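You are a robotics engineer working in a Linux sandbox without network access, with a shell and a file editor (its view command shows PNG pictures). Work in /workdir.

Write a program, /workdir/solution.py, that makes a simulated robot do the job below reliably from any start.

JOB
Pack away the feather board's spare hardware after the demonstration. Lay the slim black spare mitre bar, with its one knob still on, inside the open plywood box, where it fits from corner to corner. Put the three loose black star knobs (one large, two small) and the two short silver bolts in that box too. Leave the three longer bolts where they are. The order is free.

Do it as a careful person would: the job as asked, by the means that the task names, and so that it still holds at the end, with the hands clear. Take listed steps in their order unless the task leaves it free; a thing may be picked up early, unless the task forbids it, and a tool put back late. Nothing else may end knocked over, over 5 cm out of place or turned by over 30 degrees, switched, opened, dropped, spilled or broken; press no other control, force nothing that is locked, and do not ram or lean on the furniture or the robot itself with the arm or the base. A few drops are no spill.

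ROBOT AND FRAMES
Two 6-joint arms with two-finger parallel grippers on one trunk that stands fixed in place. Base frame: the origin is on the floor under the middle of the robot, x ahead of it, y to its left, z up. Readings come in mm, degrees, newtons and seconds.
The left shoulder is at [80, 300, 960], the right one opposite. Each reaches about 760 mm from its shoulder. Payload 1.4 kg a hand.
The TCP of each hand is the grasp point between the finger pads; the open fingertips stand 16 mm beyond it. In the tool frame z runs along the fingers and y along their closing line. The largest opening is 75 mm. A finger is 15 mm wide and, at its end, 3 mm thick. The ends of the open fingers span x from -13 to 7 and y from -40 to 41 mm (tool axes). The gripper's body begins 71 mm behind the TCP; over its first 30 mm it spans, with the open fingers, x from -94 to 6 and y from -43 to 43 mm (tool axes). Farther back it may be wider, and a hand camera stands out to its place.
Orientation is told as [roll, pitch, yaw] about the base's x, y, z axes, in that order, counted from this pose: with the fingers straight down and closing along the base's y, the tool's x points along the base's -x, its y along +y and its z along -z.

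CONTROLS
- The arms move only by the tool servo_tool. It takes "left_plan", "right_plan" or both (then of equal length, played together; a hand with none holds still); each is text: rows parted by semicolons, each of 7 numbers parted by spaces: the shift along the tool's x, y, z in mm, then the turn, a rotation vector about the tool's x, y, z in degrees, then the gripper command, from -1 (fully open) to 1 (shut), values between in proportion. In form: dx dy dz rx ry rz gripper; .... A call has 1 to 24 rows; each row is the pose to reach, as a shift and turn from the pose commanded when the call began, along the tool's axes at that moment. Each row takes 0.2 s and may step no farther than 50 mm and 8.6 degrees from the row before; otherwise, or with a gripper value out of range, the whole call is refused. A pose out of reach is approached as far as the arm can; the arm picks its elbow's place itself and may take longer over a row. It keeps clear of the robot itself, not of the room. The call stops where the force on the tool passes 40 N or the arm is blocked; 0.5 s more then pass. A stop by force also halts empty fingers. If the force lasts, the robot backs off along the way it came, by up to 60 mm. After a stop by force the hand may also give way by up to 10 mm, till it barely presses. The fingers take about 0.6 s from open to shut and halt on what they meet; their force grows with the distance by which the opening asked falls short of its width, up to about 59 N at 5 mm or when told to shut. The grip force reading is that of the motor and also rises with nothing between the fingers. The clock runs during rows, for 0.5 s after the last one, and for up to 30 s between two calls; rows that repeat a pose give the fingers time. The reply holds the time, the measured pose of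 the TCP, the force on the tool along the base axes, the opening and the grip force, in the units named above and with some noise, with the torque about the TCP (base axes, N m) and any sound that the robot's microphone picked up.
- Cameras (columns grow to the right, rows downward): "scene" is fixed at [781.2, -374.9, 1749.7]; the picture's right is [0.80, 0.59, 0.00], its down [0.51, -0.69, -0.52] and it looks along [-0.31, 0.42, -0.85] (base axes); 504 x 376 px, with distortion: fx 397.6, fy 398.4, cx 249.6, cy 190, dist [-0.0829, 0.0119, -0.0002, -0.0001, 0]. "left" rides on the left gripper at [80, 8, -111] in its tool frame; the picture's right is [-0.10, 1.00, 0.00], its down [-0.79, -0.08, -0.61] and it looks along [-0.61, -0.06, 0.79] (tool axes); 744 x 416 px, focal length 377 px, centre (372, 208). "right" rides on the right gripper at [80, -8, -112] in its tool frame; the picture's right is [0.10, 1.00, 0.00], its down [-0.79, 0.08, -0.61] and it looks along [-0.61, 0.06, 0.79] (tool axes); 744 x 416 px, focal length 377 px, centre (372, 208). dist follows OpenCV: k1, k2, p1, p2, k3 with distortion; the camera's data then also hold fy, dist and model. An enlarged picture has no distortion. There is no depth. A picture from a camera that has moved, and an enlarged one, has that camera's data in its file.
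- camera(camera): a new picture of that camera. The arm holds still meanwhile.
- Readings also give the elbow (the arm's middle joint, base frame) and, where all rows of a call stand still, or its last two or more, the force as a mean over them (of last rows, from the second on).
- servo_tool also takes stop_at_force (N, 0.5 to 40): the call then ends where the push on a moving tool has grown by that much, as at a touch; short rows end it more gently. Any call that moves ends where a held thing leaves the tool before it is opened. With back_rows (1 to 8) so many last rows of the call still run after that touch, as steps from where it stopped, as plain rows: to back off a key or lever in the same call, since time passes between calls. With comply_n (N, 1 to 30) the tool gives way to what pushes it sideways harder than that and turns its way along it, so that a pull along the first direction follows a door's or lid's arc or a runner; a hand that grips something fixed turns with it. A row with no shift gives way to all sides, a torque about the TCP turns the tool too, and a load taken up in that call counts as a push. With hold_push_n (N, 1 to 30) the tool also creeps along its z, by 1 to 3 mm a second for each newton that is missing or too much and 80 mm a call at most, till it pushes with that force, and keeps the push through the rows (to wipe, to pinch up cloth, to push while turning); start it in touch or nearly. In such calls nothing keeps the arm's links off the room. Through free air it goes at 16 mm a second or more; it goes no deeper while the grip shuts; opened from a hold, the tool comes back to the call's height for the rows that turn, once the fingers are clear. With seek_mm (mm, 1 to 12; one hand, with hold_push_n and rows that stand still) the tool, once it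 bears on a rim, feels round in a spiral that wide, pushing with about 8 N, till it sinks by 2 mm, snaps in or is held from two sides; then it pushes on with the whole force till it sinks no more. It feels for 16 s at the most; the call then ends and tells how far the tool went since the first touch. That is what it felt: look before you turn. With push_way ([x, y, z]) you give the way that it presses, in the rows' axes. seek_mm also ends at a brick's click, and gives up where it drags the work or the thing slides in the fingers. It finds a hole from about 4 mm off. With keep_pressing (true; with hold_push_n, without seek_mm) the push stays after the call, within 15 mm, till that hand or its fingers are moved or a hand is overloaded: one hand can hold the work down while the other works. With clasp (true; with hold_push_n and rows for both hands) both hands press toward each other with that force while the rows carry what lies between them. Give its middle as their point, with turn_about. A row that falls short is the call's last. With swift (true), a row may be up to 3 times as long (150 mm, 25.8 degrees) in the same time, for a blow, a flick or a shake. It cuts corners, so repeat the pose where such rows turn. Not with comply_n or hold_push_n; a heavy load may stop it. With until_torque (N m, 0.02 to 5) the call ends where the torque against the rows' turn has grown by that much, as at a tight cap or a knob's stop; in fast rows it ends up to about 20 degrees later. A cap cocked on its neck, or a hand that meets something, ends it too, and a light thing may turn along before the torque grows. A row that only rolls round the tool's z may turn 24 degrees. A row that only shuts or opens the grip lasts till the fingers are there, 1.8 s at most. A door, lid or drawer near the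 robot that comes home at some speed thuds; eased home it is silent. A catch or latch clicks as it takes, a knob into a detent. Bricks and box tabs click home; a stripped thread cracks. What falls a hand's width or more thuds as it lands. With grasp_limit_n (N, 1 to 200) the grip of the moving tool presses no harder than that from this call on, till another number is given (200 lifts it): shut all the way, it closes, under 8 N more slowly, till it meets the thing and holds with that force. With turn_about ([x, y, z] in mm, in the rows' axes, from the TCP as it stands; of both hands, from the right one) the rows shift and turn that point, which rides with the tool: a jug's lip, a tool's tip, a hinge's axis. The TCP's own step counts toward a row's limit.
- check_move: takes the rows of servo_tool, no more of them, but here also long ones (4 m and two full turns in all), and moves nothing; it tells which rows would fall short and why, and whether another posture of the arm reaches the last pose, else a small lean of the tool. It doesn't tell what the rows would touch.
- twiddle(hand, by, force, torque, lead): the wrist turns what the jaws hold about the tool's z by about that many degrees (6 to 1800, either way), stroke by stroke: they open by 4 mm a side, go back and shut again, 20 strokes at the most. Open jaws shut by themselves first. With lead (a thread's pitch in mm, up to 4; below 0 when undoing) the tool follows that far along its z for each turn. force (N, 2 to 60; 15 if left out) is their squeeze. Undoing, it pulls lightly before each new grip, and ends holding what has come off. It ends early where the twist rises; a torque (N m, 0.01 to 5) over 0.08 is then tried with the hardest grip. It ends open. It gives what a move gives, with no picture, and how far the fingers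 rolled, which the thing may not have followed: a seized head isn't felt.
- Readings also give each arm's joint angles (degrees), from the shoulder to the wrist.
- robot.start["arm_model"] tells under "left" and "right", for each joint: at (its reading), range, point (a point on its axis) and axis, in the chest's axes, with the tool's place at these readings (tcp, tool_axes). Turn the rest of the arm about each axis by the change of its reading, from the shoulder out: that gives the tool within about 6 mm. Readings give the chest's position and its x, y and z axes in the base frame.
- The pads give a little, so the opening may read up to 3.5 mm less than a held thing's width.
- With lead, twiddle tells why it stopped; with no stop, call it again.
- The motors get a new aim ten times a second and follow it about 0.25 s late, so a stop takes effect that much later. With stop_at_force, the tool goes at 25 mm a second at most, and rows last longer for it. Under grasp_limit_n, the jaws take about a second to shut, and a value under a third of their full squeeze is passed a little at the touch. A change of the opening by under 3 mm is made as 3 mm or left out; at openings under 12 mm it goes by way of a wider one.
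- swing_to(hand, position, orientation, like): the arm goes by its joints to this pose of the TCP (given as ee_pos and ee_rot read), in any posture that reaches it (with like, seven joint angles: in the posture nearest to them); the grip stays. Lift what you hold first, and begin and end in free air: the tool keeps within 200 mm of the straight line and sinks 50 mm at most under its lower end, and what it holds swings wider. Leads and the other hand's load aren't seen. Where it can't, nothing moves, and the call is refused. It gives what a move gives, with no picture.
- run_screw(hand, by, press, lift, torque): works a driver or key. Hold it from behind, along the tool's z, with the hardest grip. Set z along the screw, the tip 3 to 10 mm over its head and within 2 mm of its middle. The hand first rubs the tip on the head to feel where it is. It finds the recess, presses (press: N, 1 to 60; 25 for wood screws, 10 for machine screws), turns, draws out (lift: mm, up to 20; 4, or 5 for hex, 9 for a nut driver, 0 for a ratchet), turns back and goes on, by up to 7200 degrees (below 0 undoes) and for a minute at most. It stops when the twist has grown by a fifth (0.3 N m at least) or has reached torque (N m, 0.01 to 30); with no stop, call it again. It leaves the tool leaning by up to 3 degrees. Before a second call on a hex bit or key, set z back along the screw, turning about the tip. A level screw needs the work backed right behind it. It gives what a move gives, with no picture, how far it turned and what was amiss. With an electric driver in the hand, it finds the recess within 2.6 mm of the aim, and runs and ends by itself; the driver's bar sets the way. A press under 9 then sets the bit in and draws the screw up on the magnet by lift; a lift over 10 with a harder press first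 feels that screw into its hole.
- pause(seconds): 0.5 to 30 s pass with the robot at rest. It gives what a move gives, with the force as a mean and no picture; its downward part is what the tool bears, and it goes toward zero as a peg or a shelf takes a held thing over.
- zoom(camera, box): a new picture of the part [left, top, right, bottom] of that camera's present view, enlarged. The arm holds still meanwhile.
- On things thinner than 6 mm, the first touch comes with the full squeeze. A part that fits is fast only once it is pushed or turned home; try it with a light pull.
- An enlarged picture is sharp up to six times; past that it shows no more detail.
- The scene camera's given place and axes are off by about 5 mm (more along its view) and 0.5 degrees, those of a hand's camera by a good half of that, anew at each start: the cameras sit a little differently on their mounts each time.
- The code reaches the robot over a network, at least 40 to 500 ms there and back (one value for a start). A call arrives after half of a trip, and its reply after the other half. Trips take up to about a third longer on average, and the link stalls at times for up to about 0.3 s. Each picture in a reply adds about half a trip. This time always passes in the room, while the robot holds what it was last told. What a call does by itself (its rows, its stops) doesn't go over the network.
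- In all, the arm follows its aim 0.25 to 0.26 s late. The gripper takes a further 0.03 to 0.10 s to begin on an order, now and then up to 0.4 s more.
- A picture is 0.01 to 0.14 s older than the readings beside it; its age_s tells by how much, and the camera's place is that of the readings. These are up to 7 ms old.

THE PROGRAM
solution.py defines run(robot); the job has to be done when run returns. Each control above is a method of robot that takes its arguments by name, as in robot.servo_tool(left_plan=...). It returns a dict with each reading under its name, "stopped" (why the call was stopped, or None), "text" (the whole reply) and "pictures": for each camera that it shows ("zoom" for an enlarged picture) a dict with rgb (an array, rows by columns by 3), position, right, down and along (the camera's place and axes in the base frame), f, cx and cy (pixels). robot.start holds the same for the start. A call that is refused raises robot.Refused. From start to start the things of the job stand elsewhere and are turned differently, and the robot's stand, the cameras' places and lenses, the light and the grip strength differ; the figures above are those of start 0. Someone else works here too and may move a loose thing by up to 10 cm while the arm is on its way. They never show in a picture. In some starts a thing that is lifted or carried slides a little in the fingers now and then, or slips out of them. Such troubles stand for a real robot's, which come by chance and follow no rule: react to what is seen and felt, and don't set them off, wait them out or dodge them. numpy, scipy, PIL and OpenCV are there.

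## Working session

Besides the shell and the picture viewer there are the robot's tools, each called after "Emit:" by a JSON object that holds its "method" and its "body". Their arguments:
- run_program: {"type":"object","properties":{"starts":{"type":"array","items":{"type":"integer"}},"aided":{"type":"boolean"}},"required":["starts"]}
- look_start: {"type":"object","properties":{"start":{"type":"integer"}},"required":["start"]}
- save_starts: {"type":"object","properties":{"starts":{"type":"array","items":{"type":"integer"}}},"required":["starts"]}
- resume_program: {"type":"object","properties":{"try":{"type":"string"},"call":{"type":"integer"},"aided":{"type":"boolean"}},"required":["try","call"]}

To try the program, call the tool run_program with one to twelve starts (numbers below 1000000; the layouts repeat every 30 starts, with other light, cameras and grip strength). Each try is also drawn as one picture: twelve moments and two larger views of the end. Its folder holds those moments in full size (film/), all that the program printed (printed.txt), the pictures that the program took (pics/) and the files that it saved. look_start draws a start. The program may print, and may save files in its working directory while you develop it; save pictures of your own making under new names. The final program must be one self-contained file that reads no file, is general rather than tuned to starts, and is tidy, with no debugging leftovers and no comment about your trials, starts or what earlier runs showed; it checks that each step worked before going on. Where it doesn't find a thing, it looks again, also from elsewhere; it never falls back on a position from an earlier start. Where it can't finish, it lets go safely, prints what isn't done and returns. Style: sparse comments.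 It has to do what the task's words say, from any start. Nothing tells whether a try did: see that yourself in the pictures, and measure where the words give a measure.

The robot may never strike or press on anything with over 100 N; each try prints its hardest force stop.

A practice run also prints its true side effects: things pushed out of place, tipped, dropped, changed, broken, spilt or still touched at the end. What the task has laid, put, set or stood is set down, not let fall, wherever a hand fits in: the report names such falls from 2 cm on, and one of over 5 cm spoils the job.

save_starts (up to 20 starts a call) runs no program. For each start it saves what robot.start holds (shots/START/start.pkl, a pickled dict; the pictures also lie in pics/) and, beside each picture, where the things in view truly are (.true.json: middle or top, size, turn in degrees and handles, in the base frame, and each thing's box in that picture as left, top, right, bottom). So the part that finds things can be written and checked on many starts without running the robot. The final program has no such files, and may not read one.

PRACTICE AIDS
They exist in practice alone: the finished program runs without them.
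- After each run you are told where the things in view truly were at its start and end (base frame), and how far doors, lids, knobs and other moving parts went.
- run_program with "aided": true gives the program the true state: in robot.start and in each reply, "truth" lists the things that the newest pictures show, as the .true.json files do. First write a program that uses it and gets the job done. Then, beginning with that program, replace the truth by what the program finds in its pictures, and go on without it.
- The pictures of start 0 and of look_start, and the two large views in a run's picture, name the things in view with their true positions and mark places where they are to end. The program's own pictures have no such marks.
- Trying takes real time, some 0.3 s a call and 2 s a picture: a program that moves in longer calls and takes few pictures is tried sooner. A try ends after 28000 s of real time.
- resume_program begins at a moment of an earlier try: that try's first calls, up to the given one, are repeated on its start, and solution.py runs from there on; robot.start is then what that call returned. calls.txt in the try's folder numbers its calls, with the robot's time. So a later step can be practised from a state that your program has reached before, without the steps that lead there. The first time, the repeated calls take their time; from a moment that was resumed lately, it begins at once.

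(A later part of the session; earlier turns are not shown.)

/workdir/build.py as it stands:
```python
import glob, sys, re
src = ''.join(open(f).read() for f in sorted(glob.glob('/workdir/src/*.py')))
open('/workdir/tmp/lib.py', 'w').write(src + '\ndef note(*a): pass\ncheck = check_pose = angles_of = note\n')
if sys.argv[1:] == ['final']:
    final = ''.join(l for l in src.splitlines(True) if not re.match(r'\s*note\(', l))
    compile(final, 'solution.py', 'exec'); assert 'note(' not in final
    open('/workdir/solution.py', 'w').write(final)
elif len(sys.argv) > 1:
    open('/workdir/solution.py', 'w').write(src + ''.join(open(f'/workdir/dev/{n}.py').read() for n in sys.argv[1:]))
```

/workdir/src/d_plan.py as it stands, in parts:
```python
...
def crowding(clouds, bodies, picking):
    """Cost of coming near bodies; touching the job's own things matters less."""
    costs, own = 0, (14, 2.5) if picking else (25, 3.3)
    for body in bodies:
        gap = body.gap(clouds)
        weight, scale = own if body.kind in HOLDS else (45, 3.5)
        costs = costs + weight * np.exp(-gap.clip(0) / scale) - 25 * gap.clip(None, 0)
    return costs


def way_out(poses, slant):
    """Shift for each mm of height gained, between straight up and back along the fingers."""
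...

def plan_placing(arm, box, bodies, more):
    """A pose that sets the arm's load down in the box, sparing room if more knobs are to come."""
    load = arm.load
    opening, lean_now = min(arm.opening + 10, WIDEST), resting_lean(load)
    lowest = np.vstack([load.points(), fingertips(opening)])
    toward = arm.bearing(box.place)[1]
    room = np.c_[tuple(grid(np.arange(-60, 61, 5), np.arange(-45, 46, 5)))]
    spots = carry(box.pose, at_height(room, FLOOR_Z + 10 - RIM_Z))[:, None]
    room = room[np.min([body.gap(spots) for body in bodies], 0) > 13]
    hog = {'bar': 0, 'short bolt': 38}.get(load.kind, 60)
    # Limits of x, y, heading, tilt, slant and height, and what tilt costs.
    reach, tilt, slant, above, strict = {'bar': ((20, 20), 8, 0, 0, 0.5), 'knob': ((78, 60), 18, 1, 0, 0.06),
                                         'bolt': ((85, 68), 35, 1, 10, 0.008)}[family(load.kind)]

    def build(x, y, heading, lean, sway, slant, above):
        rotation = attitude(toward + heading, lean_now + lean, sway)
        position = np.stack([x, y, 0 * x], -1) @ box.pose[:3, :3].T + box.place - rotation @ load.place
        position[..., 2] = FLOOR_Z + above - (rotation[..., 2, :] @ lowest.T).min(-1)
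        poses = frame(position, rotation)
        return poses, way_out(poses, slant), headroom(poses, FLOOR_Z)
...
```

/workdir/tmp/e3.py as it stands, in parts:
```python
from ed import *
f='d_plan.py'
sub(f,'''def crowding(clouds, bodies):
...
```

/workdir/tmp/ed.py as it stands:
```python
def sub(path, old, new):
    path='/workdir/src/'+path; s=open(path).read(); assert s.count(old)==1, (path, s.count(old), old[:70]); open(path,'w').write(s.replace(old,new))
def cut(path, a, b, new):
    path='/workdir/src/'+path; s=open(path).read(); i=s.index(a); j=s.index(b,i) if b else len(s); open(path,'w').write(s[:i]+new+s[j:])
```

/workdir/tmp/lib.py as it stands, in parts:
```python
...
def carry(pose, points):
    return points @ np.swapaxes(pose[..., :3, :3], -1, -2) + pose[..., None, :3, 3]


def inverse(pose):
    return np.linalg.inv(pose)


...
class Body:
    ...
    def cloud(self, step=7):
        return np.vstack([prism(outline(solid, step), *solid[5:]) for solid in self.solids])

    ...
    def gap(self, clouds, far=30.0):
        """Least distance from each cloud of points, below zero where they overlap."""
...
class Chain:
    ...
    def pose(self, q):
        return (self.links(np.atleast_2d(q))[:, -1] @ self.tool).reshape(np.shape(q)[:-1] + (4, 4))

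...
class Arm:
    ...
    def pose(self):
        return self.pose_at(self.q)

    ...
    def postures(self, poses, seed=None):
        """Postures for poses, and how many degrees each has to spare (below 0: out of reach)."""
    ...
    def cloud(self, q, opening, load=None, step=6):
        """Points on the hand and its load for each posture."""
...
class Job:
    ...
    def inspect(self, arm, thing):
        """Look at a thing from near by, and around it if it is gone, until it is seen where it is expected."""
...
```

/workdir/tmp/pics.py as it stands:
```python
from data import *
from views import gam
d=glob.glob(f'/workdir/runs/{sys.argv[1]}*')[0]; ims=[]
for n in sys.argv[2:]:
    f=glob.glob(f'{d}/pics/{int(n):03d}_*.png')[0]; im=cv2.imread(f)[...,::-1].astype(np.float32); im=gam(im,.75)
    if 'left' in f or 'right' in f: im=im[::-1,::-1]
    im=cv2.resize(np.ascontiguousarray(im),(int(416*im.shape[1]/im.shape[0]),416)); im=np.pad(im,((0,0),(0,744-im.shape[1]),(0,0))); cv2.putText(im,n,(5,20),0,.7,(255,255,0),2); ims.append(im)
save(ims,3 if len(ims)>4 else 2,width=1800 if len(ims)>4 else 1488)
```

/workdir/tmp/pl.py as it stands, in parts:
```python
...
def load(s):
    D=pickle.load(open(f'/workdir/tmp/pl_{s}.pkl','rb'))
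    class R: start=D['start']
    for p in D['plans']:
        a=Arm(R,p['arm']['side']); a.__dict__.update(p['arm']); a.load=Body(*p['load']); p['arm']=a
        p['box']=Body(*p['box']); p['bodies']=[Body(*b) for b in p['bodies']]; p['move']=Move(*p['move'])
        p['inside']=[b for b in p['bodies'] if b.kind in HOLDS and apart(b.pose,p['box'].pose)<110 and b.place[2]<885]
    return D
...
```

View /workdir/runs/050_start118/film.png

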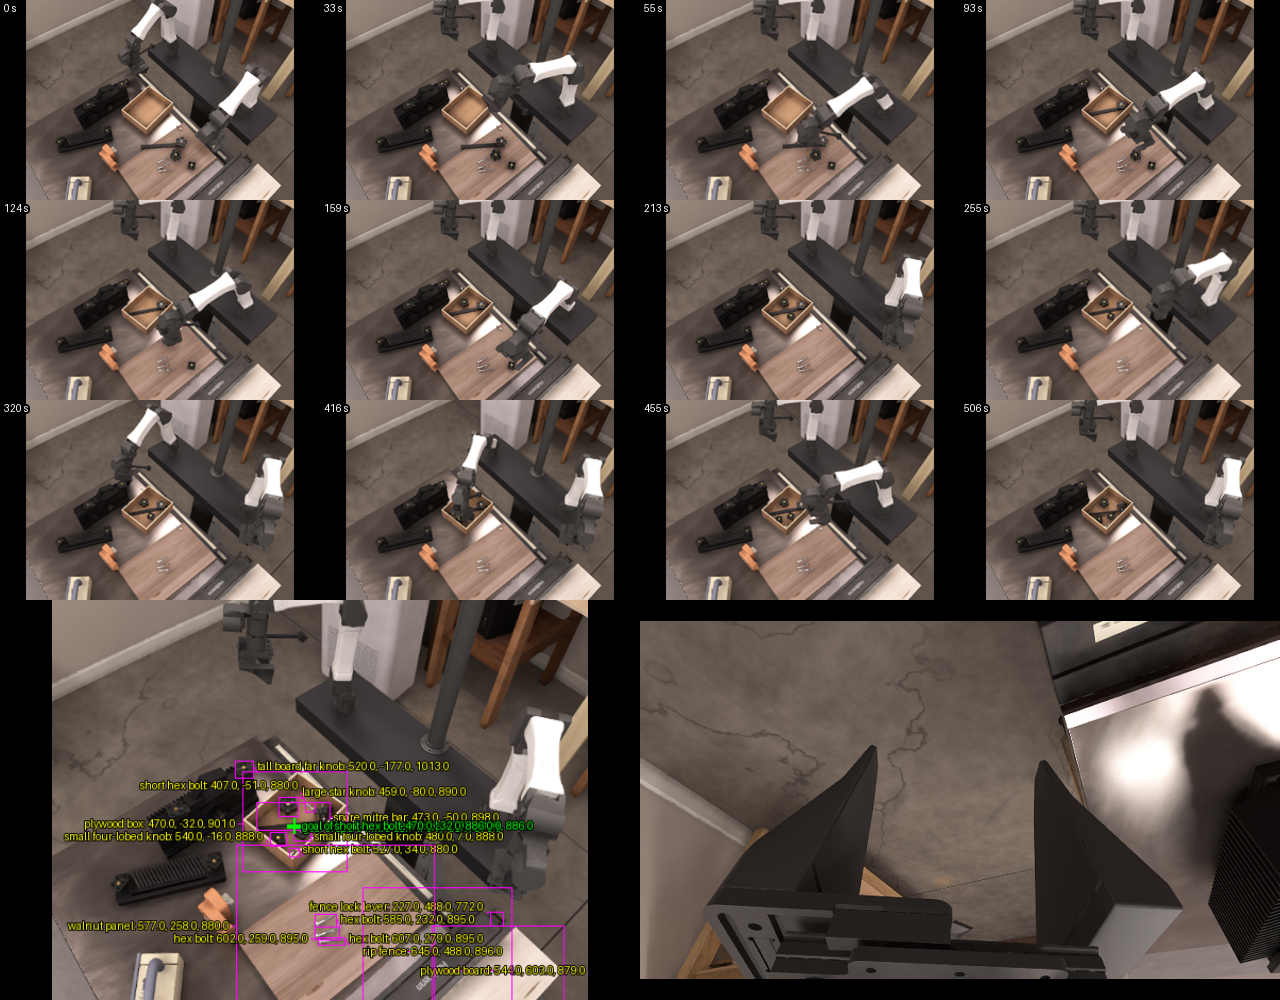

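View /workdir/runs/050_start119/film.png

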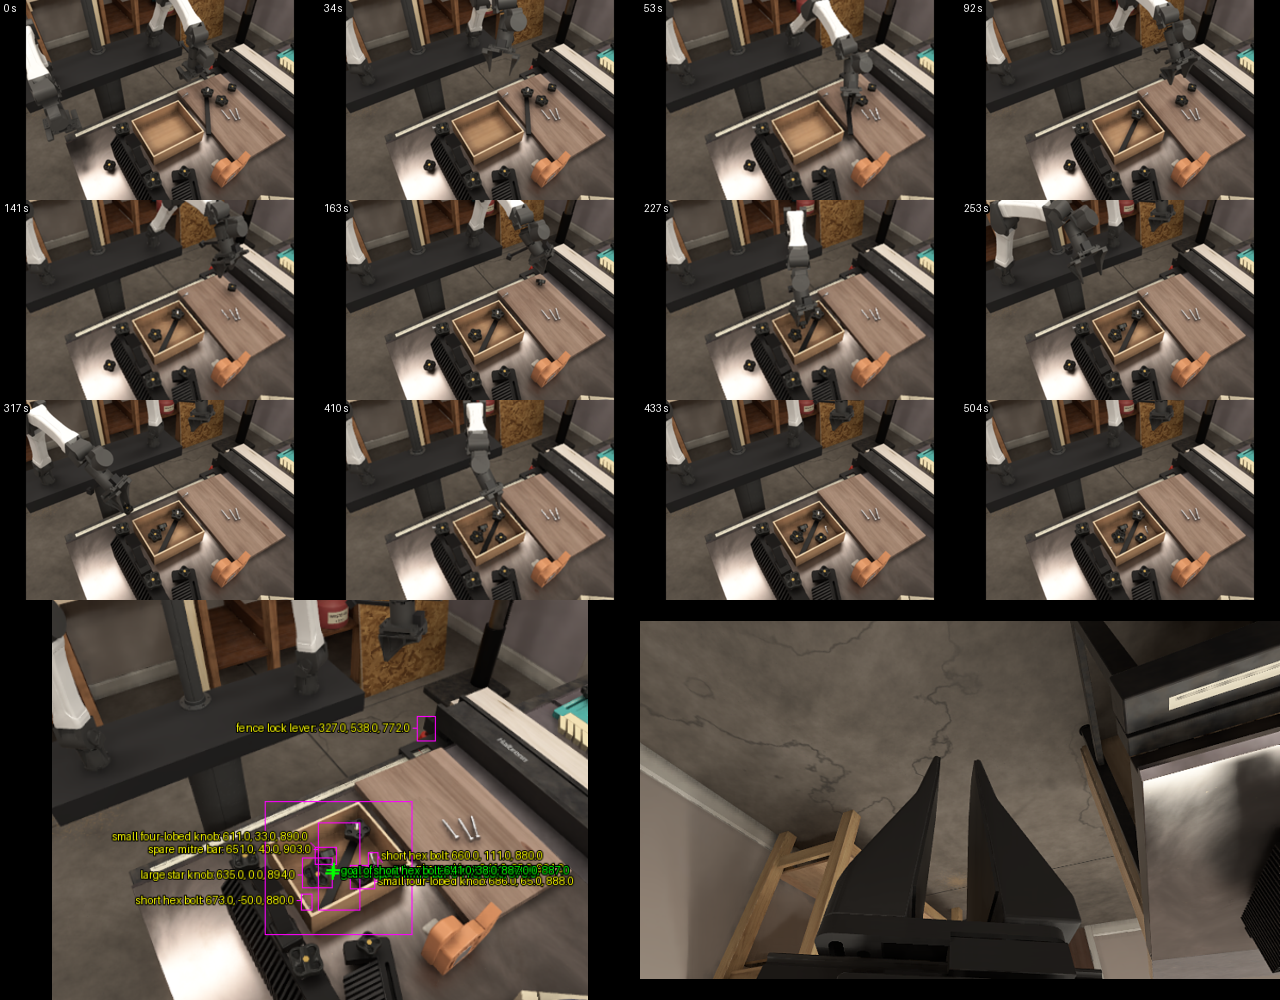

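```bash
cd /workdir/tmp; python3 pics.py 050_start119 189 224 237 251 272 287
```

```text
(no output)
```

View /workdir/tmp/a.png

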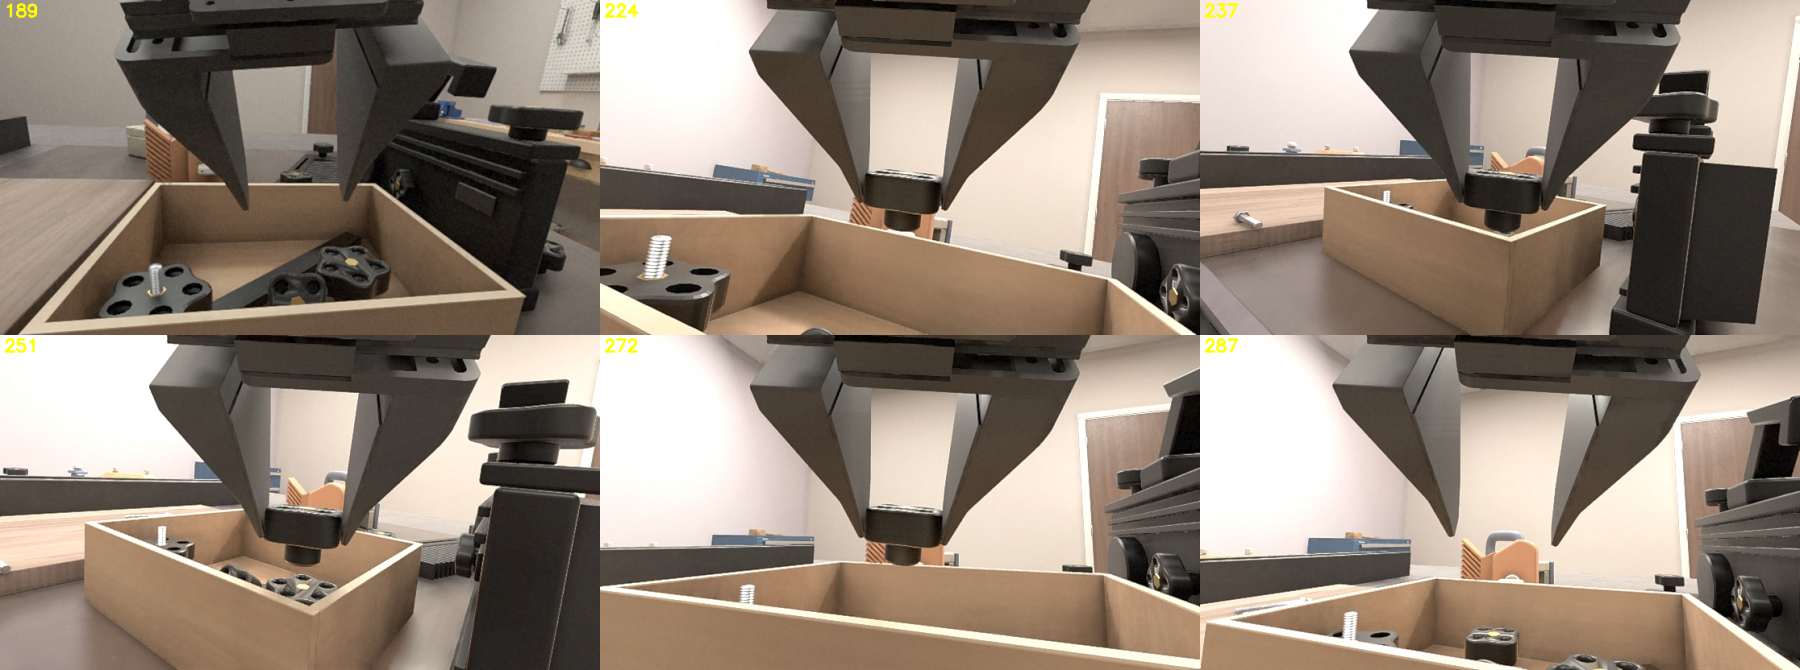

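```bash
cd /workdir; python3 build.py rec main; for f in runs/03[89]*/notes.txt runs/040*/notes.txt runs/048*/notes.txt; do echo -n "$(basename $(dirname $f) | cut -c10-): "; grep -oE "placing [a-z ]+ cost [0-9]+" $f | awk '{printf "%s ", $NF}'; echo -n "| "; done
```

```text
210: 12 19 18 4 18 19 | 211: 11 17 17 8 15 19 | 212: 12 19 15 28 16 23 | 213: 13 22 16 18 6 20 15 | 214: 14 21 26 12 19 23 | 216: 6 18 16 6 7 12 | 217: 7 18 21 14 9 20 | 218: 37 27 18 45 30 19 | 219: 12 19 35 14 13 17 | 220: 14 20 36 14 14 12 | 223: 6 16 14 7 7 7 | 224: 7 18 14 9 4 16 | 225: 7 16 14 6 3 | 226: 8 21 19 12 15 10 | 227: 8 18 17 7 21 17 | 228: 37 26 11 80 27 11 | 229: 8 17 17 8 15 8 | 230: 6 15 12 1 9 14 | 231: 7 15 15 4 15 13 | 232: 20 26 27 9 23 21 | 233: 13 15 17 14 18 19 | 234: 12 15 17 4 17 13 | 235: 8 17 18 8 13 21 | 229: 8 19 20 17 18 16 | 236: 7 16 16 5 19 26 | 237: 8 26 26 13 13 13 | 238: 8 16 18 16 16 22 | 
```

Emit:
{"method": "run_program", "body": {"starts": [239,269,299], "aided": true}}

```text
start 239: the program ran to its end; ended at 612 s after 347 calls; force stops 0; side effects: none; picture: runs/055_start239/film.png
truly, at the start (base frame, mm): spare mitre bar middle [639.0, 227.0, 918.0], turned 144.0 degrees; plywood box top [635.0, 35.0, 875.0], turned -91.0 degrees; large star knob middle [627.0, 310.0, 905.0], turned 110.0 degrees; plywood box middle [635.0, 35.0, 901.0], turned -91.0 degrees; small four-lobed knob middle [651.0, -208.0, 883.0], turned -2.0 degrees; small four-lobed knob middle [591.0, 402.0, 903.0], turned 85.0 degrees; short hex bolt middle [512.0, 203.0, 894.0], turned 179.0 degrees; short hex bolt middle [502.0, -118.0, 874.0], turned -180.0 degrees; threaded star knob middle [568.0, 278.0, 918.0], turned 144.0 degrees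; fence lock lever middle [327.0, 538.0, 772.0], turned to -0.0 degrees (shut 0.0, open 70.0); walnut panel middle [677.0, 308.0, 880.0], turned 88.0 degrees; hex bolt middle [685.0, 283.0, 894.0], turned -94.0 degrees; tall board far knob middle [620.0, -127.0, 1013.0], turned to 0.0 degrees (shut 0.0, open 270.0); hex bolt middle [702.0, 310.0, 894.0], turned -102.0 degrees; hex bolt middle [708.0, 330.0, 894.0], turned -116.0 degrees; tall board comb middle [746.0, -162.0, 939.0], slid to 0.0 (shut 0.0, open 9.0)
truly, at the end (base frame, mm): spare mitre bar middle [646.0, 36.0, 903.0], turned 124.0 degrees; plywood box top [633.0, 34.0, 875.0], turned -91.0 degrees; large star knob middle [621.0, -16.0, 890.0], turned 109.0 degrees; plywood box middle [633.0, 34.0, 901.0], turned -91.0 degrees; small four-lobed knob middle [608.0, 57.0, 888.0], turned -16.0 degrees; small four-lobed knob middle [673.0, 74.0, 888.0], turned 49.0 degrees; short hex bolt middle [639.0, 17.0, 885.0], turned -40.0 degrees; short hex bolt middle [658.0, 46.0, 884.0], turned 164.0 degrees; fence lock lever middle [327.0, 538.0, 772.0], turned to -0.0 degrees (shut 0.0, open 70.0)
truly, parts that move: fence lock lever turns from 0 (shut) to 70 (open) degrees: -0 at the start, -0 to -0 on the way, -0 at the end; tall board far knob turns from 0 (shut) to 270 (open) degrees: 0 at the start, 0 to 0 on the way, 0 at the end; tall board comb slides from 0 (shut) to 9 (open) mm: 0 at the start, 0 to 0 on the way, 0 at the end; tall board side knob turns from 0 (shut) to 270 (open) degrees: 0 at the start, 0 to 0 on the way, 0 at the end; hold-down arm turns from 0 (shut) to 60 (open) degrees: -0 at the start, -0 to -0 on the way, -0 at the end; flat board far knob turns from 0 (shut) to 270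 (open) degrees: 0 at the start, 0 to 0 on the way, 0 at the end; small board magnet knob turns from 0 (shut) to 180 (open) degrees: -0 at the start, -0 to -0 on the way, -0 at the end; rip fence slides from -90 (shut) to 360 (open) mm: 0 at the start, 0 to 0 on the way, 0 at the end
Setback: the small knob does not go down into the box
Setback: the small knob does not go down into the box
Setback: the small knob does not go down into the box
The bar, three knobs and two short bolts are in the box.

start 269: the program ran to its end; ended at 659 s after 449 calls; force stops 0; side effects: none; picture: runs/055_start269/film.png
truly, at the start (base frame, mm): spare mitre bar middle [639.0, 227.0, 918.0], turned 144.0 degrees; plywood box top [635.0, 35.0, 875.0], turned -91.0 degrees; large star knob middle [627.0, 310.0, 905.0], turned 110.0 degrees; plywood box middle [635.0, 35.0, 901.0], turned -91.0 degrees; small four-lobed knob middle [651.0, -208.0, 883.0], turned -2.0 degrees; small four-lobed knob middle [591.0, 402.0, 903.0], turned 85.0 degrees; short hex bolt middle [512.0, 203.0, 894.0], turned 179.0 degrees; short hex bolt middle [502.0, -118.0, 874.0], turned -180.0 degrees; threaded star knob middle [568.0, 278.0, 918.0], turned 144.0 degrees; walnut panel middle [677.0, 308.0, 880.0], turned 88.0 degrees; hex bolt middle [685.0, 283.0, 894.0], turned -94.0 degrees; tall board far knob middle [620.0, -127.0, 1013.0], turned to 0.0 degrees (shut 0.0, open 270.0); hex bolt middle [702.0, 310.0, 894.0], turned -102.0 degrees; hex bolt middle [708.0, 330.0, 894.0], turned -116.0 degrees; tall board comb middle [746.0, -162.0, 939.0], slid to 0.0 (shut 0.0, open 9.0); tall black feather board middle [747.0, -127.0, 944.0], turned -180.0 degrees
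truly, at the end (base frame, mm): spare mitre bar middle [673.0, 53.0, 903.0], turned 136.0 degrees; plywood box top [666.0, 49.0, 875.0], turned -83.0 degrees; large star knob middle [660.0, 8.0, 890.0], turned 113.0 degrees; plywood box middle [666.0, 49.0, 901.0], turned -83.0 degrees; small four-lobed knob middle [711.0, 20.0, 897.0], turned -27.0 degrees; small four-lobed knob middle [699.0, 84.0, 890.0], turned 54.0 degrees; short hex bolt middle [661.0, 30.0, 879.0], turned 86.0 degrees; short hex bolt middle [655.0, 69.0, 887.0], turned 112.0 degrees; fence lock lever middle [327.0, 538.0, 772.0], turned to -0.0 degrees (shut 0.0, open 70.0)
truly, parts that move: tall board far knob turns from 0 (shut) to 270 (open) degrees: 0 at the start, 0 to 0 on the way, 0 at the end; tall board comb slides from 0 (shut) to 9 (open) mm: 0 at the start, 0 to 1.2 on the way, 0 at the end; hold-down arm turns from 0 (shut) to 60 (open) degrees: -0 at the start, -0 to -0 on the way, -0 at the end; fence lock lever turns from 0 (shut) to 70 (open) degrees: -0 at the start, -0 to -0 on the way, -0 at the end; tall board side knob turns from 0 (shut) to 270 (open) degrees: 0 at the start, 0 to 0 on the way, 0 at the end; flat board far knob turns from 0 (shut) to 270 (open) degrees: 0 at the start, 0 to 0 on the way, 0 at the end; small board magnet knob turns from 0 (shut) to 180 (open) degrees: -0 at the start, -0 to -0 on the way, -0 at the end; rip fence slides from -90 (shut) to 360 (open) mm: 0 at the start, 0 to 0 on the way, 0 at the end
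Setback: stopped in row 6 (left hand): the held thing left the tool; the commanded pose is now the measured one
Setback: the small knob does not go down into the box
Setback: the small knob does not go down into the box
Setback: the small knob does not go down into the box
Setback: the small knob does not go down into the box
Setback: the small knob does not go down into the box
Setback: the small knob does not go down into the box
Setback: the small knob does not go down into the box
The bar, three knobs and two short bolts are in the box.

start 299: the program ran to its end; ended at 466 s after 304 calls; force stops 0; side effects: none; picture: runs/055_start299/film.png
truly, at the start (base frame, mm): spare mitre bar middle [639.0, 227.0, 918.0], turned 144.0 degrees; plywood box top [635.0, 35.0, 875.0], turned -91.0 degrees; large star knob middle [627.0, 310.0, 905.0], turned 110.0 degrees; plywood box middle [635.0, 35.0, 901.0], turned -91.0 degrees; small four-lobed knob middle [651.0, -208.0, 883.0], turned -2.0 degrees; small four-lobed knob middle [591.0, 402.0, 903.0], turned 85.0 degrees; short hex bolt middle [512.0, 203.0, 894.0], turned 179.0 degrees; short hex bolt middle [502.0, -118.0, 874.0], turned -180.0 degrees; threaded star knob middle [568.0, 278.0, 918.0], turned 144.0 degrees; fence lock lever middle [327.0, 538.0, 772.0], turned to -0.0 degrees (shut 0.0, open 70.0); walnut panel middle [677.0, 308.0, 880.0], turned 88.0 degrees; hex bolt middle [685.0, 283.0, 894.0], turned -94.0 degrees; tall board far knob middle [620.0, -127.0, 1013.0], turned to 0.0 degrees (shut 0.0, open 270.0); hex bolt middle [702.0, 310.0, 894.0], turned -102.0 degrees; hex bolt middle [708.0, 330.0, 894.0], turned -116.0 degrees; tall board comb middle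 [746.0, -162.0, 939.0], slid to 0.0 (shut 0.0, open 9.0)
truly, at the end (base frame, mm): spare mitre bar middle [651.0, 44.0, 903.0], turned 128.0 degrees; plywood box top [642.0, 39.0, 875.0], turned -90.0 degrees; large star knob middle [625.0, -11.0, 890.0], turned 68.0 degrees; plywood box middle [642.0, 39.0, 901.0], turned -90.0 degrees; small four-lobed knob middle [686.0, 31.0, 888.0], turned -26.0 degrees; small four-lobed knob middle [681.0, 72.0, 888.0], turned 43.0 degrees; short hex bolt middle [629.0, 41.0, 884.0], turned -71.0 degrees; short hex bolt middle [617.0, 62.0, 885.0], turned -68.0 degrees; fence lock lever middle [327.0, 538.0, 772.0], turned to -0.0 degrees (shut 0.0, open 70.0)
truly, parts that move: fence lock lever turns from 0 (shut) to 70 (open) degrees: -0 at the start, -0 to -0 on the way, -0 at the end; tall board far knob turns from 0 (shut) to 270 (open) degrees: 0 at the start, 0 to 0 on the way, 0 at the end; tall board comb slides from 0 (shut) to 9 (open) mm: 0 at the start, 0 to 0 on the way, 0 at the end; tall board side knob turns from 0 (shut) to 270 (open) degrees: 0 at the start, 0 to 0 on the way, 0 at the end; hold-down arm turns from 0 (shut) to 60 (open) degrees: -0 at the start, -0 to -0 on the way, -0 at the end; flat board far knob turns from 0 (shut) to 270 (open) degrees: 0 at the start, 0 to 0 on the way, 0 at the end; small board magnet knob turns from 0 (shut) to 180 (open) degrees: -0 at the start, -0 to -0 on the way, -0 at the end; rip fence slides from -90 (shut) to 360 (open) mm: 0 at the start, 0 to 0 on the way, 0 at the end
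Setback: the large knob has moved
Setback: the small knob does not go down into the box
The bar, three knobs and two short bolts are in the box.
```

```bash
cd /workdir; for s in 239 299 269; do echo == $s; grep -E "^\[[0-9]+\] (box|grasp|placing|down|TROUBLE|BOX)" runs/055_start$s/notes.txt | sed -E 's/ err.*cost/ cost/; s/  +/ /g; s/TROUBLE.*/!!/' | cut -c1-110; done
```

```text
== 239
[14] box [639. 34. 933.] yaw 89 err [ 4.4 -0.5] true yaw -91 tilt 0 z [870.0, 933.0] board [ 625. -128. 1022.]
[26] grasp bar [644. 227. 890.] yaw 144 cost 11 [-36. 44. 0.] 32.07 [30.3]
[42] placing bar cost 24 [-54. 48. 7.] [ -1. -6.2 -52.1] [20.4]
[57] down [ 4.1 -0.4 -0.3 -0.4 -0.8 0.2]
[64] grasp large knob [632. 308. 890.] yaw 36 cost 1 [-19. 45. 1.] 74.6 [39.8]
[80] placing large knob cost 22 [-15. 45. -6.] [-51.2 13. -57. ] [12.1]
[99] down [ 2.1 -1.6 -1.2 -0.6 -0.8 -0.2]
[106] grasp small knob [595. 403. 890.] yaw 38 cost 2 [31. 44. -0.] 66.9 [49.4]
[122] placing small knob cost 19 [-1. 47. 1.] [ 40.3 -33.3 -57.6] [8.]
[136] down [ 3.7 -1.3 -0.7 -0.4 -0.8 0.1]
[154] grasp small knob [ 656. -209. 870.] yaw 44 cost 6 [53. 48. 2.] 59.24 [14.4]
[171] placing small knob cost 81 [-1. 53. -6.] [-20.4 58.4 -56.7] [25.5]
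[187] down [13. 5.7 25.1 3.4 -4.8 -1.2]
[187] !!
[190] placing small knob cost 89 [-0. 56. 1.] [-68.7 60. -56.8] [52.3]
[205] down [13.7 4.7 29. 1.9 -5.3 -0.7]
[205] !!
[208] placing small knob cost 105 [ 79. 46. -10.] [ 10.7 53.6 -56.5] [11.1]
[219] down [ -3.8 -22.2 45.3 0.7 -1.5 -0.1]
[219] !!
[222] placing small knob cost 68 [11. 48. 7.] [ 10.3 23. -56.9] [13.]
[236] down [ 1.2 -0.3 -2.7 0.3 -0.7 -0.3]
[272] grasp short bolt [517. 202. 890.] yaw 96 cost 3 [-69. 26. 1.] 36.5 [30.9]
[289] placing short bolt cost 39 [ 6. 45. -15.] [-12.2 -18.4 -41.2] [9.1]
[304] down [-0.3 -0. -1.7 -0.1 -0. 0.3]
[312] grasp short bolt [ 508. -118. 870.] yaw -99 cost 3 [66. 24. 1.] 35.81 [34.8]
[328] placing short bolt cost 58 [14. 59. 0.] [ 6.3 -18.9 -38.4] [13.9]
[342] down [-0.4 0. 0.4 0.2 -0.2 0. ]
== 299
[14] box [628. 38. 933.] yaw 89 err [-6.7 3. ] true yaw -91 tilt 0 z [870.0, 933.0] board [ 614. -124. 1022.] 
[26] grasp bar [633. 230. 890.] yaw 145 cost 9 [-35. 42. 1.] 36.26 [26.4]
[42] placing bar cost 35 [-53. 48. 7.] [ 2. -5.8 -48.4] [19.2]
[63] down [ 4.1 -3.6 -11. -0.7 -0.8 -0.2]
[70] grasp large knob [621. 311. 890.] yaw 38 cost 1 [-15. 42. 0.] 75.0 [32.9]
[75] !!
[84] grasp large knob [541. 281. 890.] yaw 40 cost 2 [26. 41. -0.] 75.0 [58.8]
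[99] placing large knob cost 23 [-11. 43. -8.] [-48.9 20.4 -56.6] [9.]
[112] down [ 0.7 -1.7 -0.3 -0.2 -0.6 -0.1]
[121] grasp small knob [584. 405. 890.] yaw 42 cost 1 [38. 42. 0.] 63.58 [40.6]
[134] placing small knob cost 19 [-4. 47. 0.] [ 35.6 -31.9 -57.2] [7.4]
[148] down [ 2.5 -1.3 1.4 -0.4 -1.2 -0. ]
[166] grasp small knob [ 645. -205. 870.] yaw 44 cost 8 [53. 48. -0.] 67.99 [13.5]
[182] placing small knob cost 89 [31. 51. -5.] [ 2.4 56.7 -57. ] [30.8]
[196] down [ 7.9 4.6 24.2 2. -2.8 -0.1]
[196] !!
[199] placing small knob cost 91 [16. 58. 4.] [-12.1 -40.4 -56.4] [7.5]
[215] down [ 0.2 2.7 -2.3 0.7 -0.7 0.3]
[234] grasp short bolt [506. 207. 890.] yaw 93 cost 4 [-72. 22. 2.] 33.48 [26.1]
[249] placing short bolt cost 21 [-5. 45. -3.] [ 3.4 13.3 -41. ] [17.]
[261] down [-0.4 -0.8 -7.3 0.2 -0. 0.1]
[269] grasp short bolt [ 497. -116. 870.] yaw -99 cost 3 [66. 26. 2.] 35.71 [33.8]
[285] placing short bolt cost 28 [15. 48. 13.] [ 24.4 22.4 -40.7] [7.4]
[299] down [ 1.1 0.2 5.5 0.3 -0.4 -0.2]
== 269
[11] box [646. 26. 933.] yaw 89 err [10.6 -9.2] true yaw -91 tilt 0 z [870.0, 933.0] board [ 629. -136. 1022.]
[23] grasp bar [650. 216. 890.] yaw 144 cost 11 [-36. 45. 0.] 30.16 [32.7]
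[41] placing bar cost 39 [-53. 47. 7.] [ 4. -4.2 -55.4] [19.8]
[55] down [ 2.4 -0.7 -2.1 -0.6 -1.4 -0.2]
[62] grasp large knob [640. 297. 890.] yaw 36 cost 1 [-14. 45. 2.] 75.0 [42.3]
[75] placing large knob cost 23 [-10. 43. -5.] [-45.3 18.1 -57.2] [11.]
[88] down [ 3.3 -2.1 1.7 -0.5 -1.3 -0.1]
[95] grasp small knob [604. 390. 890.] yaw 40 cost 2 [38. 45. 4.] 69.0 [45.7]
[108] !!
[126] grasp small knob [567. 367. 903.] yaw 47 cost 5 [44. 45. 0.] 75.0 [57.4]
[140] placing small knob cost 22 [-2. 48. -1.] [ 36.2 -33.9 -56.4] [11.]
[154] down [ 5. -3.4 2.9 -0.5 -1.7 -0. ]
[172] grasp small knob [ 660. -217. 870.] yaw 42 cost 11 [55. 48. -2.] 52.77 [14.3]
[185] placing small knob cost 75 [-1. 57. 0.] [ -3.8 56.9 -56.6] [32.5]
[197] down [ 8.2 3.8 30.4 1.6 -3.4 -0.4]
[197] !!
[200] placing small knob cost 103 [41. 47. -4.] [-77.5 57. -57.4] [43.9]
[218] down [15.2 12.2 28.7 3.1 -5.7 0.7]
[218] !!
[221] placing small knob cost 123 [24. 55. -3.] [ 4.6 38.3 -56.8] [32.4]
[233] down [ 6.3 3.3 25.8 2.1 -2.9 -0.4]
[233] !!
[236] placing small knob cost 128 [23. 47. 1.] [-61.7 60. -57.9] [42.]
[247] down [11. 4.4 26.4 2. -3.8 -0.3]
[247] !!
[269] grasp small knob [ 660. -217. 870.] yaw 56 cost 9 [60. 48. -9.] 62.94 [12.6]
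[290] placing small knob cost 136 [ 71. 53. -13.] [ 26.6 54.9 -56. ] [24.9]
[300] down [ -4.8 -20.3 45.3 1.2 -2.2 -0.3]
[300] !!
[303] placing small knob cost 151 [25. 51. 0.] [-77.3 55.7 -57.9] [49.]
[314] down [-35.4 -17. 46.2 1.2 -2.5 -0.1]
[314] !!
[317] placing small knob cost 162 [-1. 57. -4.] [-20.4 60. -57. ] [32.1]
[327] down [-1.2 4.2 33.5 1.5 -2.1 -0.2]
[327] !!
[330] placing small knob cost 125 [16. 60. 4.] [-25.7 -54.3 -56.6] [8.7]
[345] down [ 4. 3.3 7.5 0.8 -1.6 0.3]
[377] BOX MOVED [645.6 25.8 933. ] [676.9 39.9 932.8]
[377] grasp short bolt [524. 193. 890.] yaw 93 cost 3 [-72. 25. 0.] 35.7 [27.2]
[393] placing short bolt cost 30 [ -1. 47. -14.] [ -0.6 2.2 -41. ] [15.9]
[407] down [ 0.2 -1. -2.8 0.1 0. -0.2]
[415] grasp short bolt [ 514. -130. 870.] yaw -99 cost 2 [66. 25. 1.] 36.28 [36.2]
[432] placing short bolt cost 47 [23. 56. 11.] [ 24.3 8.6 -38.9] [4.4]
[444] down [ 0.1 0.9 1.8 0.2 -0.1 0. ]
```

```bash
cd /workdir/tmp; sed -n 170,214p ../src/a_geometry.py; sed -n 228,262p ../src/a_geometry.py; cat pl.py; (timeout 550 python3 replay.py 055_start239 & timeout 550 python3 replay.py 055_start269 & timeout 550 python3 replay.py 055_start299; wait) 2>&1 | tail; ls pl_*
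```

```text
class Body:
    def __init__(self, kind, pose, solids=None):
        self.kind, self.pose, self.solids = kind, pose, solids or SHAPES[kind]
        self.height = max(solid[6] for solid in self.solids)

    @property
    def place(self):
        return self.pose[:3, 3]

    @property
    def askew(self):
        return self.pose[2, 2] < 0.99999

    @property
    def widths(self):
        narrowest, widest = HOLDS[self.kind].widths
        return (0.4 * narrowest, widest + 10) if self.askew else (narrowest, widest)

    def cloud(self, step=7):
        return np.vstack([prism(outline(solid, step), *solid[5:]) for solid in self.solids])

    def points(self, step=7):
        return carry(self.pose, self.cloud(step))

    def moved(self, by):
        return Body(self.kind, by @ self.pose, self.solids)

    def blocks(self):
        return [carry(self.pose, prism(outline(solid), *solid[5:])) for solid in self.solids]

    def gap(self, clouds, far=30.0):
        """Least distance from each cloud of points, below zero where they overlap."""
        points, gaps = clouds.reshape(-1, 3), np.full(len(clouds), far)
        for block, (x0, x1, y0, y1, radius, foot, top) in zip(self.blocks(), self.solids):
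            near = np.flatnonzero(points[:, 2] < block[:, 2].max() + far)
            near = near[((points[near, :2] > block[:, :2].min(0) - far)
                         & (points[near, :2] < block[:, :2].max(0) + far)).all(1)]
            x, y, z = carry(inverse(self.pose), points[near]).T
            dx, dy = np.maximum(x0 - x, x - x1), np.maximum(y0 - y, y - y1)
            beside = corner_distance(dx, dy) - radius
            over = np.maximum(z - top, foot - z) if self.askew else z - top
            np.minimum.at(gaps, near // clouds.shape[1], corner_distance(beside, over))
        return gaps


FINGERS_DOWN = np.diag([-1.0, 1.0, -1.0])
WIDEST = 75.0


def attitude(heading, lean, sway=0.0):
    """Fingers leaning toward the heading and swayed to its left, closing across it."""
    return turn('ZXY', heading, sway, -np.asarray(lean)) @ FINGERS_DOWN


def finger_slice(z, opening, side, step=None):
    front, thick = np.interp(z, FINGER_Z, FINGER_FRONT), np.interp(z, FINGER_Z, FINGER_THICK)
    return at_height(rectangle(front, 6, opening / 2, opening / 2 + thick, step) * [1, side], z)


def fingertips(opening):
    return np.vstack([finger_slice(16, opening, side) for side in (1, -1)])


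def hand_blocks(opening):
    """Convex parts of the gripper that its own camera sees, in the tool frame."""
    parts = [np.vstack([finger_slice(a, opening, side), finger_slice(b, opening, side)])
             for side in (1, -1) for a, b in zip(FINGER_Z, FINGER_Z[1:])]
    half = max(46, opening / 2 + 28)
    return parts + [prism(rectangle(-94, 8, -half, half), -60, -86)]


def hand_cloud(step):
    """Points on the shut hand in the tool frame, and the way each moves as it opens."""
    finger = np.vstack([finger_slice(z, 0, 1, 1.6 * step) for z in np.arange(16, -63, -step)])
    rigid = np.vstack([prism(rectangle(-94, 8, -46, 46, 2 * step), -62, -86),
                       prism(circle(30, -44, count=10), -110, -135, -160, -190),
                       prism(rectangle(75, 99, -20, 20, 12), -108, -132),
                       prism(rectangle(0, 75, -12, 12, 15), -114)])
    sides = np.r_[np.ones(len(finger)), -np.ones(len(finger)), np.zeros(len(rigid))]
    return np.vstack([finger, finger * [1, -1, 1], rigid]), np.outer(sides, [0, 0.5, 0])
from data import *
import lib
NM={'bar':'spare mitre bar','large knob':'large star knob','small knob':'small four-lobed knob','box':'plywood box'}
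def load(s):
    D=pickle.load(open(f'/workdir/tmp/pl_{s}.pkl','rb'))
    class R: start=D['start']
    for p in D['plans']:
        a=Arm(R,p['arm']['side']); a.__dict__.update(p['arm']); a.load=Body(*p['load']); p['arm']=a
        p['box']=Body(*p['box']); p['bodies']=[Body(*b) for b in p['bodies']]; p['move']=Move(*p['move'])
        p['inside']=[b for b in p['bodies'] if b.kind in HOLDS and apart(b.pose,p['box'].pose)<110 and b.place[2]<885]
    return D
def truth(D,n,kind,near):
    T=[t for i,ts in D['truth'][max(n-25,0):n+6][::-1] for t in ts if t['name']==NM[kind] and np.hypot(*(np.array(t['centre'][:2])-near[:2]))<30]
    return T[0] if T else None
def swept(a,mv,with_load=True):
    q=a.postures(mv.pose[None])[0]; c=a.cloud(q,mv.opening,a.load if with_load else None,3)
    return np.concatenate([c+f*mv.way*mv.rise for f in np.linspace(0,1,30)],1)
/workdir/runs/055_start299
/workdir/runs/055_start239
/workdir/runs/055_start269
pl_210.pkl
pl_211.pkl
pl_212.pkl
pl_213.pkl
pl_214.pkl
pl_216.pkl
pl_217.pkl
pl_218.pkl
pl_226.pkl
pl_227.pkl
pl_228.pkl
pl_232.pkl
pl_233.pkl
pl_235.pkl
pl_239.pkl
pl_269.pkl
pl_299.pkl
```

```bash
cd /workdir/tmp; cat > t95.py <<'E'
from pl import *
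def gaps(p,mv):
    a=p['arm']; q=a.postures(mv.pose[None])[0]; c=a.cloud(q,mv.opening,a.load,2); c=np.concatenate([c+f*mv.way*mv.rise for f in np.linspace(0,1,30)],1)
    box=p['box']; pts=c[0]; g=box.gap(pts[:,None]); k=g.argmin(); n=len(pts)//30
    where=carry(inverse(mv.pose),(pts[k%n])[None])[0]
    board=[b for b in p['bodies'] if b.kind=='tall board'][0]
    return f"wall {g[k]:.1f} at {where.round()} board {board.gap(c)[0]:.0f} own {min([b.gap(c)[0] for b in p['inside']],default=30):.1f}"
def desc(p,mv):
    r=(inverse(p['box'].pose)@mv.pose@p['arm'].load.pose)[:3,3]
    x,y,z=mv.pose[:3,:3].T
    return f"{mv.cost:.0f} at {r.round()} hd {np.degrees(np.arctan2(-y[0],y[1])):.0f} lean {np.degrees(np.arctan2(-x[2],-z[2])):.0f} sp {p['arm'].postures(mv.pose[None])[1][0]:.0f} "+gaps(p,mv)
if __name__=='__main__':
  for s in sys.argv[1:]:
    for p in load(s)['plans']:
        if p['move'].cost>24: print(s,p['n'],p['arm'].side[0],p['arm'].load.kind,desc(p,p['move']))
E
python3 t95.py 239 269 299 218 228 | sed -E 's/  +/ /g'
```

```text
239 42 l bar 24 at [ -1. -6. -52.] hd -54 lean 48 sp 20 wall 4.8 at [-76. 10. 100.] board 30 own 30.0
239 171 r small knob 81 at [-20. 58. -57.] hd -1 lean 53 sp 26 wall -2.4 at [ 3. 39. -18.] board 30 own 12.6
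239 190 r small knob 89 at [-69. 60. -57.] hd -0 lean 56 sp 52 wall -2.5 at [ -3. 23. -18.] board 30 own 6.7
239 208 r small knob 105 at [ 11. 54. -56.] hd 79 lean 46 sp 11 wall -2.5 at [-2. 27. 14.] board 29 own 13.3
239 222 r small knob 68 at [ 10. 23. -57.] hd 11 lean 48 sp 13 wall 1.7 at [ 6. 48. -52.] board 30 own 1.1
239 289 l short bolt 39 at [-12. -18. -41.] hd 6 lean 45 sp 9 wall 24.6 at [ 45. 12. -114.] board 30 own 1.3
239 328 r short bolt 58 at [ 6. -19. -38.] hd 14 lean 59 sp 14 wall 12.9 at [ 30. -12. -114.] board 30 own 0.5
269 41 l bar 39 at [ 4. -4. -55.] hd -53 lean 47 sp 20 wall 2.1 at [ 42. -25. -83.] board 30 own 30.0
269 185 r small knob 75 at [ -4. 57. -57.] hd -1 lean 57 sp 33 wall -2.2 at [ 6. -38. -16.] board 30 own 14.2
269 200 r small knob 103 at [-78. 57. -57.] hd 41 lean 47 sp 44 wall -2.5 at [ 6. -23. 4.] board 19 own 9.2
269 221 r small knob 123 at [ 5. 38. -57.] hd 24 lean 55 sp 32 wall -2.5 at [ -3. 42. -28.] board 30 own 2.1
269 236 r small knob 128 at [-62. 60. -58.] hd 23 lean 47 sp 42 wall -2.5 at [ -9. -38. -18.] board 30 own 4.3
269 290 r small knob 136 at [ 27. 55. -56.] hd 71 lean 53 sp 25 wall -2.5 at [ 3. 24. 14.] board 30 own 0.5
269 303 r small knob 151 at [-77. 56. -58.] hd 25 lean 51 sp 49 wall -2.5 at [-33. -32. -14.] board 16 own 5.9
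269 317 r small knob 162 at [-20. 60. -57.] hd -1 lean 57 sp 32 wall -2.5 at [ -0. 23. -26.] board 30 own 6.3
269 330 r small knob 125 at [-26. -54. -57.] hd 16 lean 60 sp 9 wall -2.4 at [ 60. 12. -114.] board 25 own -3.2
269 393 l short bolt 30 at [ -1. 2. -41.] hd -1 lean 47 sp 16 wall 18.0 at [ 8. 46. -86.] board 30 own 3.7
269 432 r short bolt 47 at [ 24. 9. -39.] hd 23 lean 56 sp 4 wall 9.1 at [ 8. -42. -86.] board 30 own 1.8
299 42 l bar 35 at [ 2. -6. -48.] hd -53 lean 48 sp 19 wall 4.4 at [ 8. -46. -62.] board 30 own 30.0
299 182 r small knob 89 at [ 2. 57. -57.] hd 31 lean 51 sp 31 wall -2.4 at [ 6. -32. -48.] board 30 own 12.0
299 199 r small knob 91 at [-12. -40. -56.] hd 16 lean 58 sp 8 wall -2.0 at [ 45. -12. -114.] board 30 own -4.0
299 285 r short bolt 28 at [ 24. 22. -41.] hd 15 lean 48 sp 7 wall 10.5 at [ 8. -6. -62.] board 30 own 6.6
218 45 l bar 37 at [ 3. -6. -49.] hd -50 lean 51 sp 19 wall 3.1 at [ 45. -12. -114.] board 30 own 30.0
218 86 l large knob 27 at [ 12. -26. -56.] hd -9 lean 54 sp 8 wall 10.0 at [ 45. 12. -114.] board 30 own -0.7
218 215 l small knob 45 at [ -3. 39. -57.] hd -4 lean 40 sp 4 wall 3.0 at [ 6. 52. -58.] board 30 own -0.8
218 309 l short bolt 30 at [ 49. -18. -41.] hd -5 lean 45 sp 6 wall 8.5 at [ 6. 35. -52.] board 30 own 2.9
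228 41 l bar 37 at [ -3. -0. -46.] hd -47 lean 49 sp 19 wall 4.5 at [ 44. -20. -75.] board 30 own 30.0
228 77 l large knob 26 at [ 5. 22. -57.] hd -38 lean 48 sp 8 wall 10.5 at [ 6. -59. -62.] board 30 own 2.1
228 173 l small knob 80 at [-18. -39. -56.] hd 6 lean 52 sp 6 wall 0.6 at [-19. 47. -40.] board 30 own -1.2
228 220 l short bolt 27 at [ 25. 61. -43.] hd -32 lean 52 sp 16 wall 10.5 at [ -6. -11. 16.] board 30 own 1.9
```

```bash
cd /workdir/tmp; python3 - <<'E'
from ed import *
sub('d_plan.py',"""- 25 * gap.clip(None, 0)
""","""- 25 * gap.clip(None, 0)
        if body.kind == 'box':
            # Its walls are so thin that passing right through them shows as a slight overlap.
            costs = costs + 200 * (0.5 - gap / 2).clip(0, 1)
""")
E
cd ..; python3 build.py; cd tmp; cat > t96.py <<'E'
from t95 import *
import inspect,time
src=inspect.getsource(lib.plan_placing)
def variant(a,b):
    ns=dict(lib.__dict__); assert a in src; exec(src.replace(a,b),ns); return ns['plan_placing']
V={'A':lib.plan_placing,'B':variant("18, 1, 0, 0.06","18, 1, 11, 0.06")}
for s in sys.argv[1:]:
    P=[p for p in load(s)['plans'] if p['move'].cost>40 and 'knob' in p['arm'].load.kind][:1]
    for p in P:
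        for k,f in V.items():
            for rep in range(2):
                mv=f(p['arm'],p['box'],p['bodies'],p['more']); print(s,k,desc(p,mv),flush=True)
E
(python3 t96.py 239 269 > o1 & python3 t96.py 299 218 228 > o2; wait; cat o1 o2) | sed -E 's/  +/ /g'
```

```text
239 A 43 at [ 14. 37. -56.] hd 13 lean 41 sp 8 wall 2.4 at [17. 1. 15.] board 30 own 3.1
239 A 39 at [ 12. 30. -56.] hd 9 lean 43 sp 5 wall 3.5 at [17. -2. 15.] board 30 own 3.3
239 B 29 at [ 9. 29. -47.] hd 9 lean 45 sp 8 wall 9.0 at [ 6. 47. -40.] board 30 own 5.4
239 B 30 at [ 9. 32. -48.] hd 8 lean 44 sp 7 wall 7.6 at [ 6. 47. -40.] board 30 own 5.9
269 A 61 at [ 18. 34. -56.] hd 14 lean 42 sp 6 wall 4.7 at [17. 2. 13.] board 30 own -0.5
269 A 76 at [ 17. 37. -55.] hd 18 lean 40 sp 2 wall 0.3 at [17. 2. 13.] board 30 own -1.2
269 B 44 at [ 12. 31. -50.] hd 8 lean 45 sp 7 wall 5.4 at [ 6. 49. -44.] board 30 own 2.2
269 B 45 at [ 22. 4. -46.] hd 24 lean 51 sp 7 wall 12.4 at [ 8. 46. -62.] board 30 own 1.5
299 A 72 at [ 15. 25. -57.] hd 14 lean 48 sp 9 wall 1.0 at [ 6. 49. -48.] board 30 own -0.1
299 A 50 at [ 13. 33. -56.] hd 12 lean 44 sp 5 wall 3.6 at [20. 1. 16.] board 30 own 0.2
299 B 34 at [ 11. 33. -47.] hd 6 lean 47 sp 7 wall 7.8 at [ 6. -48. -56.] board 30 own 3.8
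299 B 39 at [ 9. 1. -46.] hd 33 lean 52 sp 6 wall 11.1 at [ 6. 51. -54.] board 30 own 1.6
218 A 77 at [ 9. 23. -57.] hd -29 lean 40 sp 2 wall 0.6 at [ 6. -50. -46.] board 30 own -0.1
218 A 96 at [ 42. 3. -57.] hd -52 lean 40 sp 5 wall 3.5 at [ 6. -52. -58.] board 30 own -3.3
218 B 41 at [ -5. 40. -48.] hd -4 lean 41 sp 5 wall 5.7 at [ 6. 48. -50.] board 30 own 3.4
218 B 35 at [ 8. 26. -47.] hd -36 lean 43 sp 8 wall 7.7 at [ 6. -46. -34.] board 30 own 1.4
228 A 55 at [-58. -26. -55.] hd -60 lean 50 sp 4 wall 2.2 at [ 6. 47. -40.] board 30 own 3.9
228 A 56 at [-57. -25. -55.] hd -59 lean 50 sp 3 wall 2.7 at [ 6. 48. -42.] board 30 own 2.9
228 B 44 at [-23. -32. -45.] hd 1 lean 55 sp 9 wall 5.4 at [ 45. 12. -114.] board 30 own 2.8
228 B 47 at [-53. -26. -48.] hd -62 lean 50 sp 6 wall 7.1 at [ 6. 46. -36.] board 30 own 6.1
```

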